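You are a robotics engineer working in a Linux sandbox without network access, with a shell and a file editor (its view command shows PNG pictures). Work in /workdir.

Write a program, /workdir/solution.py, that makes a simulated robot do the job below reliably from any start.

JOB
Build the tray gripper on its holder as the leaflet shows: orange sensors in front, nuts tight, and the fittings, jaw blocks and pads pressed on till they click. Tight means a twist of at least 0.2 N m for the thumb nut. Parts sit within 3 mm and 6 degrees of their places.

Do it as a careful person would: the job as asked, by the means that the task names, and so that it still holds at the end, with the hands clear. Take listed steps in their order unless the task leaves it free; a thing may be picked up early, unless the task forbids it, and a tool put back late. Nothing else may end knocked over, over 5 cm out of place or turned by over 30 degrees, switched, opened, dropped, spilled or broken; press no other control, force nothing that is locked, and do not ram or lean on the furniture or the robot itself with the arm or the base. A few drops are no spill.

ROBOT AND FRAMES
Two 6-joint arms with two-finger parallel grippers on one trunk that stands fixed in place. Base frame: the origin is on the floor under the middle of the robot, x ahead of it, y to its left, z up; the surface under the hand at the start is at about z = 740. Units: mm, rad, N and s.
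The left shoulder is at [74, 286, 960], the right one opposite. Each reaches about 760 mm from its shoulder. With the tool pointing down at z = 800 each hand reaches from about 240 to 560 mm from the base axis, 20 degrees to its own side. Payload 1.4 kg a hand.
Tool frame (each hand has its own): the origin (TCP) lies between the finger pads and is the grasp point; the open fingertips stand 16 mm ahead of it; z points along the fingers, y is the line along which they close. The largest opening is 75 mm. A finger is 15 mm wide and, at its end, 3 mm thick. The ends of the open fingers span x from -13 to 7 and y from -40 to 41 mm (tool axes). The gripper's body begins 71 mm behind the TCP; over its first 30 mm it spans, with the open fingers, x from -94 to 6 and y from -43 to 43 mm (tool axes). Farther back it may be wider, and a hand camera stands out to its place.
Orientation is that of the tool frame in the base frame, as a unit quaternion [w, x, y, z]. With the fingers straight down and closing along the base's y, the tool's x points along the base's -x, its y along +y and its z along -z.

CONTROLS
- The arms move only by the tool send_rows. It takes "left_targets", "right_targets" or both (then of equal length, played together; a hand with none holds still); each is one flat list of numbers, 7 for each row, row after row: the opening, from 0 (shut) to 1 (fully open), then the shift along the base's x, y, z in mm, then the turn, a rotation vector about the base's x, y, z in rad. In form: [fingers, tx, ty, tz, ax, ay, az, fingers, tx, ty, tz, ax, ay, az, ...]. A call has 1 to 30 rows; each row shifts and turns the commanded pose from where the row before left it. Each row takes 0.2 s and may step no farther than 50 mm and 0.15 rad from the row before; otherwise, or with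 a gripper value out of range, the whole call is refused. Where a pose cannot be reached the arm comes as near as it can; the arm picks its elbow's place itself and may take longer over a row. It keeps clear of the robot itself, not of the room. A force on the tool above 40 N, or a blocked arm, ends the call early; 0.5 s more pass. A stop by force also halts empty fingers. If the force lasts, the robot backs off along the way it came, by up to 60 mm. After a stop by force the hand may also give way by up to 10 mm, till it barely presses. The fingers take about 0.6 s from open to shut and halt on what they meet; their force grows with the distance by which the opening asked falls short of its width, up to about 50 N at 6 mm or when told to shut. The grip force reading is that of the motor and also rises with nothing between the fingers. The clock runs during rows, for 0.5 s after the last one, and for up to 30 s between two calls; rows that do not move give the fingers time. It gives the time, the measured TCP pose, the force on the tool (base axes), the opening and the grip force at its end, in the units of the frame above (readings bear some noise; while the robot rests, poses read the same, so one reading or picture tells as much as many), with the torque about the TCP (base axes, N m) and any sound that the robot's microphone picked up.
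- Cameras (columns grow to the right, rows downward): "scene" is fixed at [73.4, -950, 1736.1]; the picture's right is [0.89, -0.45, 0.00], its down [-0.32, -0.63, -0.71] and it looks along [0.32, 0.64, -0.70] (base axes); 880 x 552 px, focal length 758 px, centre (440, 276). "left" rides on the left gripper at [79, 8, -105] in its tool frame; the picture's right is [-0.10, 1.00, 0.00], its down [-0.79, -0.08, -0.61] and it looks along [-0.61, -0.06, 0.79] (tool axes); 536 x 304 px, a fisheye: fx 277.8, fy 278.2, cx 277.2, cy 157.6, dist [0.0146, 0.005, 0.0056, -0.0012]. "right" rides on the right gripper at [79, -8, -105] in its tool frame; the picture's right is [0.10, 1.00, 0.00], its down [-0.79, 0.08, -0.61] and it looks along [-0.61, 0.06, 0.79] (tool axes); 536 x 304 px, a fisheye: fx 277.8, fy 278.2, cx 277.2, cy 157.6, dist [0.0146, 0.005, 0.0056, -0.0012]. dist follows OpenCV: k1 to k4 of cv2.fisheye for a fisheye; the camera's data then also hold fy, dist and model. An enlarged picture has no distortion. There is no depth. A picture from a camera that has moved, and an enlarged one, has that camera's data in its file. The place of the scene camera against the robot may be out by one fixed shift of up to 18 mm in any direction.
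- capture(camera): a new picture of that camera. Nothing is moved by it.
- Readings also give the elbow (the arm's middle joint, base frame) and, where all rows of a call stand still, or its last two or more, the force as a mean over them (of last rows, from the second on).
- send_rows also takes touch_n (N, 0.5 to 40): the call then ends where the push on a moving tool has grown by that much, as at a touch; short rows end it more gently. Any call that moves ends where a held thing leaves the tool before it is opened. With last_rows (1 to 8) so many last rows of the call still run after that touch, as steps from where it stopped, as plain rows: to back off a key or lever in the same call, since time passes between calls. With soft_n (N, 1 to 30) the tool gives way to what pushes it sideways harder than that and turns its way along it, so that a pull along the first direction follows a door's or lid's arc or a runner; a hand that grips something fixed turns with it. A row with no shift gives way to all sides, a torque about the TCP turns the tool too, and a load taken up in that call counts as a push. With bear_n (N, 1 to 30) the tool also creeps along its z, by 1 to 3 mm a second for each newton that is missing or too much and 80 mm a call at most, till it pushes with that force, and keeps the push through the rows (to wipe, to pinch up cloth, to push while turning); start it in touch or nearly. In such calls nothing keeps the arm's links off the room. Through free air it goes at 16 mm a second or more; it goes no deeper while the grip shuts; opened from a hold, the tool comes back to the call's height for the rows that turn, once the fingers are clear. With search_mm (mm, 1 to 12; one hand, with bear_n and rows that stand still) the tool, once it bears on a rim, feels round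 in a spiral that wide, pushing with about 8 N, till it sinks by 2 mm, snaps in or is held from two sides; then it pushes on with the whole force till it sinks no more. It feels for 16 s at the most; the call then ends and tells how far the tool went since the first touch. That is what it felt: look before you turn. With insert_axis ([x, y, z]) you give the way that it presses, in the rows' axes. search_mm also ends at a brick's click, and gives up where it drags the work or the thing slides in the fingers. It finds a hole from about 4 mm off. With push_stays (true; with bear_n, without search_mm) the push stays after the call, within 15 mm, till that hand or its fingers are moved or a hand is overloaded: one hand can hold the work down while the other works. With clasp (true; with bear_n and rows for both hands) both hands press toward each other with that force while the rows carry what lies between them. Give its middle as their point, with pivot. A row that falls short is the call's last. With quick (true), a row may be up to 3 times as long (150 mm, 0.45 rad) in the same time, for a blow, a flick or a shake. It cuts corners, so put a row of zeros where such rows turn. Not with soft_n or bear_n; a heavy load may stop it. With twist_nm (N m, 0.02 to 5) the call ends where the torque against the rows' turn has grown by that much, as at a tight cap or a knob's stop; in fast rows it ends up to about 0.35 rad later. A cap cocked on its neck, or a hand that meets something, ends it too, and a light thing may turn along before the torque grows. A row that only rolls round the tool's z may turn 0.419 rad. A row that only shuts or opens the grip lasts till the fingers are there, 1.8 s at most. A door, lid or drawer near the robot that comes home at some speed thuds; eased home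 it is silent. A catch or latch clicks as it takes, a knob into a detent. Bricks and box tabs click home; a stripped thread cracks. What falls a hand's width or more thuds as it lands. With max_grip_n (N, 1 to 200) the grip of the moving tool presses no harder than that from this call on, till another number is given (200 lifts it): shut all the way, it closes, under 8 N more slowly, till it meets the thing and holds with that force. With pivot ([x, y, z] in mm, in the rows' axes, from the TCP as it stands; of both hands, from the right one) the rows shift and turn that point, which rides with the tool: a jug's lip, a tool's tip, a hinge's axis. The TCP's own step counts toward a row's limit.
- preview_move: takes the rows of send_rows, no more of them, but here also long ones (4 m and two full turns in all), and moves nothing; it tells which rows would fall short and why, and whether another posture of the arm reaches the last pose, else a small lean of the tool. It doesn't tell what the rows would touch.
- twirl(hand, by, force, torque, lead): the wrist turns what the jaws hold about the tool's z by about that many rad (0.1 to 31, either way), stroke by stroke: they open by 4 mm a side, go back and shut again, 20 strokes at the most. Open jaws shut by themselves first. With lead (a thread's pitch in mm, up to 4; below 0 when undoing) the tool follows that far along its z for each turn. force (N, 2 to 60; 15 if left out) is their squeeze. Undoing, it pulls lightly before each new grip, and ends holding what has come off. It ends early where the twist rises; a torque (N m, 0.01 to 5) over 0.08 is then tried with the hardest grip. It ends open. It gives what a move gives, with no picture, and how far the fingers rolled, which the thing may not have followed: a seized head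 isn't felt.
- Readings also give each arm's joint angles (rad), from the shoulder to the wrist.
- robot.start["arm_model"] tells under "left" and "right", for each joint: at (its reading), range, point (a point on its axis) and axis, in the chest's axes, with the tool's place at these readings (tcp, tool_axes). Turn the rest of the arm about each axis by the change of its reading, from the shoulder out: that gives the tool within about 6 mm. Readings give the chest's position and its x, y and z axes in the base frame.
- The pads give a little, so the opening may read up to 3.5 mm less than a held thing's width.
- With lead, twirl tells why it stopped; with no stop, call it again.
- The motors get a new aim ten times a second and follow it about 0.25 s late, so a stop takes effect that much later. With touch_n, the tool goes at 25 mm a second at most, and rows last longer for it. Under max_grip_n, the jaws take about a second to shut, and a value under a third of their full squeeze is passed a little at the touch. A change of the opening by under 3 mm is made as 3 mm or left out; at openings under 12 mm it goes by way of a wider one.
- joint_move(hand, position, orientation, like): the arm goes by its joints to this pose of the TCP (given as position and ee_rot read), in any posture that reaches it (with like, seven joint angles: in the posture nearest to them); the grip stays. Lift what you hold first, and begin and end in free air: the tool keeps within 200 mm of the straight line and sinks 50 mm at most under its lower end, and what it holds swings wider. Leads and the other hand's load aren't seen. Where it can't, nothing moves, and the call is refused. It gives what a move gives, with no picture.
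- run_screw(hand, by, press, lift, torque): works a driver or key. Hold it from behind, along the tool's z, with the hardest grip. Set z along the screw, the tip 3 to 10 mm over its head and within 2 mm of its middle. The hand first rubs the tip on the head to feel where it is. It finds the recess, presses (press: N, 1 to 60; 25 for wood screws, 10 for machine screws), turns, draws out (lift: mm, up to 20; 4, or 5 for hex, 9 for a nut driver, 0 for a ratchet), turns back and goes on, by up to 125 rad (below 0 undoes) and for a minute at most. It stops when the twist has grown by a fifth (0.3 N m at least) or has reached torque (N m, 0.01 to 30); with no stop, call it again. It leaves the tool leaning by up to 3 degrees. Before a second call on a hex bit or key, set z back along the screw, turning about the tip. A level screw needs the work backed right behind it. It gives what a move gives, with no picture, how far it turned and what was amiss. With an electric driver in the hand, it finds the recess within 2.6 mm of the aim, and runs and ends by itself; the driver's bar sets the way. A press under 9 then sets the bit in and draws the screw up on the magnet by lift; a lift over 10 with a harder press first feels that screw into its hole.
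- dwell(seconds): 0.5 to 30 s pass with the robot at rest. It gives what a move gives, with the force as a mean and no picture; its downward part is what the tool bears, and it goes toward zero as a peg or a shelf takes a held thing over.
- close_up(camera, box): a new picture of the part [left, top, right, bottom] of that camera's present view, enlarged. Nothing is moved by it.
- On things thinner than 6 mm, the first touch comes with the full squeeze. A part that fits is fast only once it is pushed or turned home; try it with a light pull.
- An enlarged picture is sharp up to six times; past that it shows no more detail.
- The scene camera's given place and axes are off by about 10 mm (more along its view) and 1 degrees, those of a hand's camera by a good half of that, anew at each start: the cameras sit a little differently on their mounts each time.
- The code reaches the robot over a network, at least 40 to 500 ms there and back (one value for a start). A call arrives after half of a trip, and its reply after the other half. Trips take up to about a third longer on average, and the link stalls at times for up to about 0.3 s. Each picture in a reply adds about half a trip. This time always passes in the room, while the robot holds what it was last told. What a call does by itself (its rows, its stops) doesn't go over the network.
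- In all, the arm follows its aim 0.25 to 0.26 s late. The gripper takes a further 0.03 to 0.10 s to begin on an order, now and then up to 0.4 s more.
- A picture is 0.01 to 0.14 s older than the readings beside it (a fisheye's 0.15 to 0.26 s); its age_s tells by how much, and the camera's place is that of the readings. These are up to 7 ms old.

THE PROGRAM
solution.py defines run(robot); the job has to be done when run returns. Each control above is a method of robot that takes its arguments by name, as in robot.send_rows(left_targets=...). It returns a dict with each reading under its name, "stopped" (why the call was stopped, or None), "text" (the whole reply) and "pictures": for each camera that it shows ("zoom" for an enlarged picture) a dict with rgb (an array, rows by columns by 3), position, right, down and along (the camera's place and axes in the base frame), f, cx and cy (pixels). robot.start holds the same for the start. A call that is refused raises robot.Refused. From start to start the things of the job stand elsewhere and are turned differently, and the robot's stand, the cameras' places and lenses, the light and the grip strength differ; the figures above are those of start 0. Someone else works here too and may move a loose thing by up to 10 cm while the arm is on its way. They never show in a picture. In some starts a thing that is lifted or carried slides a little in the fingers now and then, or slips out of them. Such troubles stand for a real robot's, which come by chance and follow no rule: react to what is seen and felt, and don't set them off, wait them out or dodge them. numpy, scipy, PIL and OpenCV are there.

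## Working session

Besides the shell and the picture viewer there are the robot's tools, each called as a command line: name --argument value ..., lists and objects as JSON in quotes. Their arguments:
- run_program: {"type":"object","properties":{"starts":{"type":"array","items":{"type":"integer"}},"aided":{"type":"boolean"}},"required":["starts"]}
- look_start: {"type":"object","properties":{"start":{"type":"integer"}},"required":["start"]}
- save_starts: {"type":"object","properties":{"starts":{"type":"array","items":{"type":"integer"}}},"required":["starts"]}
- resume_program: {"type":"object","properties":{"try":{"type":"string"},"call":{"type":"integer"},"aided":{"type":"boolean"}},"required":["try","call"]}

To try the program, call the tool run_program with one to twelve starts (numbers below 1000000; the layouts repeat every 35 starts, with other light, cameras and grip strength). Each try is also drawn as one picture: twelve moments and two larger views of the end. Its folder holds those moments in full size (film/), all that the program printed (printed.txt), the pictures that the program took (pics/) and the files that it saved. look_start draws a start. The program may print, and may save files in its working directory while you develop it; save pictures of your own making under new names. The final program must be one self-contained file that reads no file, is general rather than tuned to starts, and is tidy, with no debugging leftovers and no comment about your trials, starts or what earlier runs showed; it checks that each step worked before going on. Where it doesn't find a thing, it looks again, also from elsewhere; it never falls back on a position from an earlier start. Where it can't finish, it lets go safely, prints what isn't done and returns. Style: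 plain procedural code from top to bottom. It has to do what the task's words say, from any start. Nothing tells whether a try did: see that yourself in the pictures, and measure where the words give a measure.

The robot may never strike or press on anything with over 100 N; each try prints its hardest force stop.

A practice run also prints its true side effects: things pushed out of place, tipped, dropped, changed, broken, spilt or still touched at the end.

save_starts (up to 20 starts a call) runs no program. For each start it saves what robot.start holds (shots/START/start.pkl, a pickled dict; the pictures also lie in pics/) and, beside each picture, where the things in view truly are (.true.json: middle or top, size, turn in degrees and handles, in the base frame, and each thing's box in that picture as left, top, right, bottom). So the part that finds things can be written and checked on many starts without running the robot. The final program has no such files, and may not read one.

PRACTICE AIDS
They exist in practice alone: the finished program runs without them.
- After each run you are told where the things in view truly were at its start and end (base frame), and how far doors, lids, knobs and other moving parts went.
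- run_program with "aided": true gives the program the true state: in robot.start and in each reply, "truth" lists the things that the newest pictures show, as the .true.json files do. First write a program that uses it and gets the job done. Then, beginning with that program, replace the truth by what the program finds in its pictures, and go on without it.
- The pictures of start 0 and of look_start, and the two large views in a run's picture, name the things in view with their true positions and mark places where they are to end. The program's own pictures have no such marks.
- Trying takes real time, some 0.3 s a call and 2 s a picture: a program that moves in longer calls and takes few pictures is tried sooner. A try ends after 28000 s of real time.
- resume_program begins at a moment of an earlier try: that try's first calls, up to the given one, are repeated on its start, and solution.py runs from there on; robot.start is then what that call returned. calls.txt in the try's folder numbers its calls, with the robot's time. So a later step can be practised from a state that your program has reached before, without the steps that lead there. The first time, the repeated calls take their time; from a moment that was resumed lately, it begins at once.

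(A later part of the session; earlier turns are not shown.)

```bash
cd /workdir; cat dev/ik0.py dev/v0.py dev/exp_base.py dev/kin0.py dev/mont.py
```

```text
def ik(h,p,R):
    s=1 if h=='right' else -1
    W=p+R@[-43.7,0,-166.3]-[60,-300*s,960]; a1=np.arctan2(W[1],W[0]); e=np.array([np.cos(a1),np.sin(a1),0]); n=np.array([-e[1],e[0],0]); z=R[:,2]
    a5=np.arcsin(z@n); a4=np.arctan2(z@e,z[2])%(2*np.pi); r=W@e-20-74*np.sin(a4); u=W[2]-74*np.cos(a4)
    c=(r*r+u*u-264**2-252.3**2)/(2*264*252.3)
    if abs(c)>1: return None
    b=np.arccos(c); a2=np.arctan2(r,u)-np.arctan2(252.3*np.sin(b),264+252.3*np.cos(b))
    y0=n-z*(z@n); y0/=np.linalg.norm(y0); a6=np.arctan2(np.cross(y0,R[:,1])@z,y0@R[:,1])
    q=np.array([a1*s,a2,b+.2402,a4-a2-b-.2402,a5,a6])
    return q if .5<q[2]<2.9 and abs(q[3])<1.45 and abs(a5)<1.4 and abs(a6)<1.95 else None
def look(h,P,dist,azs,half,tilts=(0,10,20,30,40,50)):
    P=np.array(P,float)
    for az in azs:
        for t in tilts:
            R=tool(az,-t); p=P+R@(np.array([.61,0,-.79])*dist*.9+[.3*dist,0,0]*np.array(-1.)*0+[0,0,-.25*dist])
            if ik(h,p,R) is not None and p[2]>800:
                go(h,p,R); zoom(h,P,half); break
def go(h,p,R):
    p0,R0=S[h]; top=905
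    if np.linalg.norm(p-p0)>90 and min(p[2],p0[2])<top:
        m=(p+p0)/2; m[2]=max(top,m[2]); sh=np.array([60,-300 if h=='right' else 300,0]); d=(m-sh)[:2]; m[:2]=sh[:2]+d*min(1,480/np.linalg.norm(d))
        a=p0.copy(); a[2]=max(a[2],top-25); move(h,a,R0,rest=0)
        b=p.copy(); b[2]=max(b[2],top-25); move(h,b,R,rest=0)
    move(h,p,R,rest=2)
import numpy as np, cv2, pickle, glob, json
from scipy.spatial.transform import Rotation as Ro
def rv(v): return cv2.Rodrigues(np.asarray(v,float))[0]
def frame(R=None,p=(0,0,0)):
    T=np.eye(4); T[:3,3]=p
    if R is not None: T[:3,:3]=R
    return T
def inv(T): return frame(T[:3,:3].T,-T[:3,:3].T@T[:3,3])
def ap(T,P): return np.asarray(P,float)@T[:3,:3].T+T[:3,3]
def tw(x): return frame(rv(x[3:]),x[:3])
def lg(T): return np.r_[T[:3,3],Ro.from_matrix(T[:3,:3]).as_rotvec()]
def load(d):
    L=pickle.load(open(d+'/log.pkl','rb')); out=[]; last=L[0][2]
    fs=sorted(glob.glob(d+'/pics/*zoom.png')); k=0
    for n,a,e in L:
        if 'left_position' in e: last=e
        if n=='close_up':
            p=dict(e['pictures']['zoom']); p['img']=cv2.imread(fs[k]); k+=1
            p['T']=frame(np.array([p['right'],p['down'],p['along']]).T,p['position']); 
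            u,_,vt=np.linalg.svd(p['T'][:3,:3]); p['T'][:3,:3]=u@vt
            p['cam']=a['camera']; p['r']=last; p['truth']=e.get('truth'); out.append(p)
    return L[0][2],out
def proj(p,X): return X[:,:2]/X[:,2:]*p['f']+[p['cx']-.5,p['cy']-.5]
E3=np.eye(3)
def box(lo,hi,n=10,edges=True): return dict(k='box',lo=np.array(lo,float),hi=np.array(hi,float),n=n if edges else 0)
def cyl(c,r,l,ax=2,n=8,rims=(1,1)): return dict(k='cyl',c=np.array(c,float),r=r,l=l,ax=ax,n=n,rims=rims)
def ring(c,r,ax=2,sg=1,n=12): return dict(k='ring',c=np.array(c,float),r=r,ax=ax,sg=sg,n=n)
def line(a,b,nrm,n=6): return dict(k='line',a=np.array(a,float),b=np.array(b,float),nrm=np.array(nrm,float),n=n)
def samples(M,eye):
    P=[];T=[];V=[]
    def add(p,t,*ns):
        d=eye-p; d=d/np.linalg.norm(d,axis=1,keepdims=True)
        P.append(p);T.append(np.broadcast_to(t,p.shape));V.append(np.max([(d*n).sum(1) for n in ns],0)>.08 if ns else np.ones(len(p),bool))
    for s in M:
        n=s['n']
        if not n: continue
        u=(np.arange(n)+.5)/n
        if s['k']=='box':
            for a in range(3):
                b,c=(a+1)%3,(a+2)%3
                for i in(0,1):
                    for j in(0,1):
                        p=np.zeros((n,3)); p[:,a]=s['lo'][a]+u*(s['hi'][a]-s['lo'][a]); p[:,b]=(s['lo'],s['hi'])[i][b]; p[:,c]=(s['lo'],s['hi'])[j][c]
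                        add(p,E3[a],E3[b]*(2*i-1),E3[c]*(2*j-1))
        elif s['k']=='line': add(s['a']+u[:,None]*(s['b']-s['a']),(s['b']-s['a'])/np.linalg.norm(s['b']-s['a']),s['nrm'])
        else:
            a=s['ax']; e1,e2,e3=E3[(a+1)%3],E3[(a+2)%3],E3[a]
            m=n if s['k']=='ring' else 16
            ph=(np.arange(m)+.5)/m*2*np.pi; rad=np.outer(np.cos(ph),e1)+np.outer(np.sin(ph),e2); tan=np.cross(e3,rad)
            if s['k']=='ring': add(s['c']+s['r']*rad,tan,e3*s['sg']); continue
            if s['rims'][0]: add(s['c']+s['r']*rad,tan,rad,-e3)
            if s['rims'][1]: add(s['c']+s['r']*rad+e3*s['l'],tan,rad,e3)
            d=eye-s['c']; d=d-e3*(d@e3); D=np.linalg.norm(d); d=d/D; co=min(s['r']/D,1)
            for sg in(-1,1): add(s['c']+s['r']*(co*d+sg*np.sqrt(1-co*co)*np.cross(e3,d))+np.outer(u*s['l'],e3),e3)
    return np.vstack(P),np.vstack(T),np.concatenate(V)
def hidden(M,eye,P,e=.25):
    D=P-eye; h=np.zeros(len(P),bool); D=np.where(np.abs(D)<1e-9,1e-9,D)
    for s in M:
        if s['k']=='box':
            a=(s['lo']+e-eye)/D;b=(s['hi']-e-eye)/D; t0=np.minimum(a,b).max(1);t1=np.maximum(a,b).min(1)
        elif s['k']=='cyl':
            k=s['ax'];o=eye-s['c'];ij=[(k+1)%3,(k+2)%3]
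            A=(D[:,ij]**2).sum(1);B=D[:,ij]@o[ij];C=o[ij]@o[ij]-(s['r']-e)**2;q=B*B-A*C;sq=np.sqrt(np.maximum(q,0))
            a=(e-o[k])/D[:,k];b=(s['l']-e-o[k])/D[:,k]
            t0=np.maximum((-B-sq)/A,np.minimum(a,b));t1=np.minimum((-B+sq)/A,np.maximum(a,b))
        else: continue
        h|=(t0<t1)&(t0<1)&(t1>0)
    return h
def view(p,M,C,mask=None):
    eye=inv(C)[:3,3];P,T,V=samples(M,eye);V&=~hidden(M,eye,P)
    X=ap(C,P);u=proj(p,X);t=proj(p,ap(C,P+.1*T))-u;t/=np.linalg.norm(t,axis=1,keepdims=True)+1e-12
    H,W=p['img'].shape[:2];V&=(X[:,2]>5)&(u[:,0]>3)&(u[:,1]>3)&(u[:,0]<W-4)&(u[:,1]<H-4)
    if mask is not None: V[V]&=~mask[u[V,1].astype(int),u[V,0].astype(int)]
    return P,u,np.c_[-t[:,1],t[:,0]],V
def prep(p):
    if 'g' not in p:
        p['g']=cv2.GaussianBlur(np.sqrt(p['img'].astype(np.float32)+4)*16,(0,0),.8)
        p['gx']=cv2.Sobel(p['g'],cv2.CV_32F,1,0)/8;p['gy']=cv2.Sobel(p['g'],cv2.CV_32F,0,1)/8
def edges(p,u,n,L):
    s=np.arange(-L-1,L+1.01,.5);t=np.c_[n[:,1],-n[:,0]];pr=0
    for k in(-2,0,2):
        q=(u[:,None]+s[None,:,None]*n[:,None]+k*t[:,None]).astype(np.float32)
        pr=pr+cv2.remap(p['g'],q[...,0],q[...,1],cv2.INTER_CUBIC,borderMode=cv2.BORDER_REPLICATE)/3
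    g=np.linalg.norm(pr[:,2:]-pr[:,:-2],axis=2);s=s[1:-1]
    a,b,c=g[:,:-2],g[:,1:-1],g[:,2:];pk=(b>=a)&(b>c)&(b>3)
    off=s[1:-1]+.25*(a-c)/np.minimum(a-2*b+c,-1e-6)
    return off,np.where(pk,b,0)
def pick(off,st,r,sig):
    w=np.minimum(st,25)/(1+((off-r[:,None])/sig)**2);i=w.argmax(1);k=np.arange(len(i))
    return off[k,i],st[k,i]>0
def shift(p,u,n,R,st=2):
    g=np.arange(-R,R+1,st);H,W=p['img'].shape[:2];sc=np.zeros((len(g),len(g)))
    gx=cv2.blur(p['gx'],(3,3));gy=cv2.blur(p['gy'],(3,3))
    for (x,y),(a,b) in zip(u.round().astype(int),n):
        ix=np.ix_(np.clip(y+g,0,H-1),np.clip(x+g,0,W-1))
        al=np.linalg.norm(gx[ix]*a+gy[ix]*b,axis=2);ac=np.linalg.norm(gx[ix]*b-gy[ix]*a,axis=2)
        sc+=np.clip(al-2*ac,0,6)
    sc=cv2.GaussianBlur(sc,(0,0),1.);j,i=np.unravel_index(sc.argmax(),sc.shape);return np.array([g[i],g[j]]),sc.max()/len(u)/6
def jac(p,C,P,n):
    X=ap(C,P);g=np.c_[n/X[:,2:],-(n*X[:,:2]).sum(1)/X[:,2]**2]*p['f']@C[:3,:3]
    return np.c_[g,np.cross(P,g)]
def fit(p,M,C,R=50,sig=(10,10,10,.1,.1,.1),mask=None,Ls=(10,7,5,3,2,2)):
    prep(p)
    if R:
        P,u,n,V=view(p,M,C,mask);d,sc=shift(p,u[V],n[V],R)
        m=u[V].mean(0);a=np.r_[(m-[p['cx'],p['cy']])/p['f'],1];b=a+np.r_[d/p['f'],0]
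        C=frame(rv(np.cross(a,b)/np.linalg.norm(a)/np.linalg.norm(b)))@C
    C0=C;W=np.diag(1/np.array(sig)**2)
    for L in Ls:
        P,u,n,V=view(p,M,C,mask);P,u,n=P[V],u[V],n[V];off,st=edges(p,u,n,L);J=jac(p,C,P,n);x=np.zeros(6);x0=lg(inv(C0)@C)
        for s in (L/2,L/3,L/4,L/5):
            s=max(s,.5);o,ok=pick(off,st,J@x,s*1.5);w=ok/(1+((o-J@x)/s)**2)**2/s**2/4
            x=np.linalg.solve(J.T@(J*w[:,None])+W,J.T@(w*o)-W@x0)
        r=o-J@x;C=C@tw(x)
    return C,np.mean(ok&(np.abs(r)<1))
def draw(p,M,C,k=1,im=None,col=(0,0,255)):
    if im is None: im=cv2.resize(p['img'],None,fx=k,fy=k,interpolation=cv2.INTER_CUBIC)
    P,u,n,V=view(p,M,C)
    for a in u[V]: cv2.circle(im,tuple(int(v) for v in ((a+.5)*k-.5)*16),12,col,-1,cv2.LINE_AA,4)
    return im
def refine(obs,build,par,free,Ls=(5,4,3,2,2,2)):
    """obs: list of [pic,C]; fits shape parameters and all poses"""
    for L in Ls:
        M=build(par);A=np.zeros((len(free),)*2);b=np.zeros(len(free));rs=[]
        for o in obs:
            p=o[0];o[1],q=fit(p,M,o[1],0,Ls=(L,max(2,L-1)),mask=p.get('mask'));C=o[1]
            P,u,n,V=view(p,M,C,p.get('mask'));off,st=edges(p,u[V],n[V],L);r,ok=pick(off,st,np.zeros(V.sum()),L/2);w=ok/(1+(r/(L/3))**2)**2
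            J=jac(p,C,P[V],n[V]);eye=inv(C)[:3,3];K=[]
            for f in free:
                q=dict(par);q[f]+=.01;K.append(((proj(p,ap(C,samples(build(q),eye)[0][V]))-u[V])*n[V]).sum(1)/.01)
            K=np.array(K).T;Hh=J.T@(J*w[:,None])+1e-3*np.eye(6);K2=K-J@np.linalg.solve(Hh,J.T@(K*w[:,None]))
            A+=K2.T@(K2*w[:,None]);b+=K2.T@(w*r);rs.append(np.mean(ok&(np.abs(r)<.7)))
        d=np.linalg.solve(A+.5*np.eye(len(free)),b)
        for f,x in zip(free,d): par[f]+=x
    sd=np.sqrt(np.diag(np.linalg.inv(A+1e-3*np.eye(len(free)))))*.5
    print(' '.join(f'{f}={par[f]:.2f}({s:.2f})' for f,s in zip(free,sd)),'| in',np.round(np.mean(rs),2))
    return par
import numpy as np, cv2, time, pickle, os
from scipy.spatial.transform import Rotation as Ro
LOG=[]; S={}
DOWN=np.diag([-1.,1,-1])
def rv(v): return Ro.from_rotvec(v).as_matrix()
def tool(yaw,pitch=0,roll=0): return rv([0,0,np.radians(yaw)])@rv([0,np.radians(pitch),0])@rv([np.radians(roll),0,0])@DOWN
def call(name,**k):
    r=getattr(S['robot'],name)(**k)
    e={a:b for a,b in r.items() if a not in('pictures',)}
    e['pictures']={n:{a:b for a,b in p.items() if a!='rgb'} for n,p in r.get('pictures',{}).items()}
    LOG.append((name,k,e))
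    if 'left_position' in r: S['r']=r
    return r
def pose(h):
    r=S['r']; q=r[h+'_ee_rot']
    return np.array(r[h+'_position']),Ro.from_quat([q[1],q[2],q[3],q[0]]).as_matrix()
def move(h,p,R,g=1,step=35,rest=1,**k):
    p0,R0=S[h]; d=np.array(p,float)-p0; w=Ro.from_matrix(R@R0.T).as_rotvec()
    n=int(max(1,np.ceil(np.linalg.norm(d)/step),np.ceil(np.linalg.norm(w)/.14)))
    rows=[[g,*(d/n),*(w/n)]]*n+[[g,0,0,0,0,0,0]]*rest
    r=call('send_rows',**{h+'_targets':[float(x) for a in rows for x in a]},**k)
    S[h]=(np.array(p,float),R)
    if r['stopped'] or np.linalg.norm(pose(h)[0]-p)>5: print('off',h,p,pose(h)[0],r['stopped']); S[h]=pose(h)
    return r
def cam(h):
    p,R=pose(h); c=S['cam'+h]; return p+R@c[0],R@c[1]
def zoom(h,P,half):
    if h=='scene':
        c=S['robot'].start['pictures']['scene']; v=np.array([c['right'],c['down'],c['along']])@(np.array(P)-c['position'])
        u=np.array([c['cx'],c['cy']])+c['f']*v[:2]/v[2]; s=c['f']*half/v[2]; W,H=880,552
    else:
        p,R=cam(h); v=R.T@(np.array(P)-p); c=S['robot'].start['pictures'][h]
        r=np.hypot(v[0],v[1]); u=np.array([c['cx'],c['cy']])+c['f']*v[:2]/r*np.arctan2(r,v[2]); s=c['f']*np.arctan(half/np.linalg.norm(v)); W,H=536,304
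    b=[max(0,u[0]-s),max(0,u[1]-s),min(W,u[0]+s),min(H,u[1]+s)]
    try: return call('close_up',camera=h,box=[int(round(x)) for x in b])
    except S['robot'].Refused as e: print('refused',e); LOG.append(('refused',{},{}))
def init(robot):
    S['robot']=robot; S['r']=robot.start
    e={a:b for a,b in robot.start.items() if a!='pictures'}
    e['pictures']={n:{a:b for a,b in p.items() if a!='rgb'} for n,p in robot.start['pictures'].items()}
    LOG.append(('start',{},e))
    for h in('left','right'):
        S[h]=pose(h); c=robot.start['pictures'][h]; p,R=pose(h)
        S['cam'+h]=(R.T@(c['position']-p),R.T@np.array([c['right'],c['down'],c['along']]).T)
def run(robot):
    init(robot)
    try: main(robot)
    finally: pickle.dump(LOG,open('log.pkl','wb'))
from v0 import *
from scipy.optimize import least_squares
IDX=[0,1,3,4,5,6]
def chain(st,h):
    m=st['arm_model'][h];pt=np.array(m['point'])[IDX]+st['chest position'];ax=np.array(m['axis'])[IDX];ax/=np.linalg.norm(ax,axis=1,keepdims=True)
    u,_,vt=np.linalg.svd(np.array(m['tool_axes']).T)
    return dict(pt=pt,ax=ax,at=np.array(m['at'])[IDX],T=frame(u@vt,np.array(m['tcp'])+st['chest position']),rng=np.array(m['range'])[IDX])
def fk(c,q,full=False):
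    T=np.eye(4);ps=[];axs=[]
    for p,a,d in zip(c['pt'],c['ax'],q-c['at']):
        ps.append(ap(T,p));axs.append(T[:3,:3]@a);R=rv(a*d);T=T@frame(R,p-R@p)
    T=T@c['T']
    return (T,np.array(ps),np.array(axs)) if full else T
def tcp(r,h):
    q=r[h+'_ee_rot'];return frame(Ro.from_quat([q[1],q[2],q[3],q[0]]).as_matrix(),r[h+'_position'])
def joints(c,q,T):
    q=q.copy()
    for i in range(3):
        F,ps,axs=fk(c,q,True);e=np.r_[T[:3,3]-F[:3,3],Ro.from_matrix(T[:3,:3]@F[:3,:3].T).as_rotvec()*300]
        J=np.vstack([np.cross(axs,F[:3,3]-ps).T,axs.T*300]);q+=np.linalg.solve(J.T@J+100*np.eye(6),J.T@e)
    return q
def camT(p):
    u,_,vt=np.linalg.svd(np.array([p['right'],p['down'],p['along']]).T);return frame(u@vt,p['position'])
import sys,cv2,glob,numpy as np
def mont(ims,cols,size,out,labels=None):
    T=[]
    for i,m in enumerate(ims):
        k=size/max(m.shape[:2]); m=cv2.resize(m,None,fx=k,fy=k,interpolation=cv2.INTER_AREA if k<1 else cv2.INTER_CUBIC)
        cv2.putText(m,str(labels[i] if labels else i),(3,16),0,.55,(0,255,255),1,cv2.LINE_AA); T.append(m)
    h=max(m.shape[0] for m in T); T=[cv2.copyMakeBorder(m,0,h-m.shape[0],0,size-m.shape[1],0) for m in T]
    T+=[T[0]*0]*(-len(T)%cols)
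    cv2.imwrite(out,np.vstack([np.hstack(T[i:i+cols]) for i in range(0,len(T),cols)]))
if __name__=='__main__':
    fs=sorted(glob.glob(sys.argv[1]+'/pics/*zoom.png')); idx=list(eval(sys.argv[2])) if sys.argv[2]!='all' else list(range(len(fs)))
    print(len(fs)); mont([cv2.imread(fs[i]) for i in idx],int(sys.argv[3]),int(sys.argv[4]),'tmp/a.png',idx)
```

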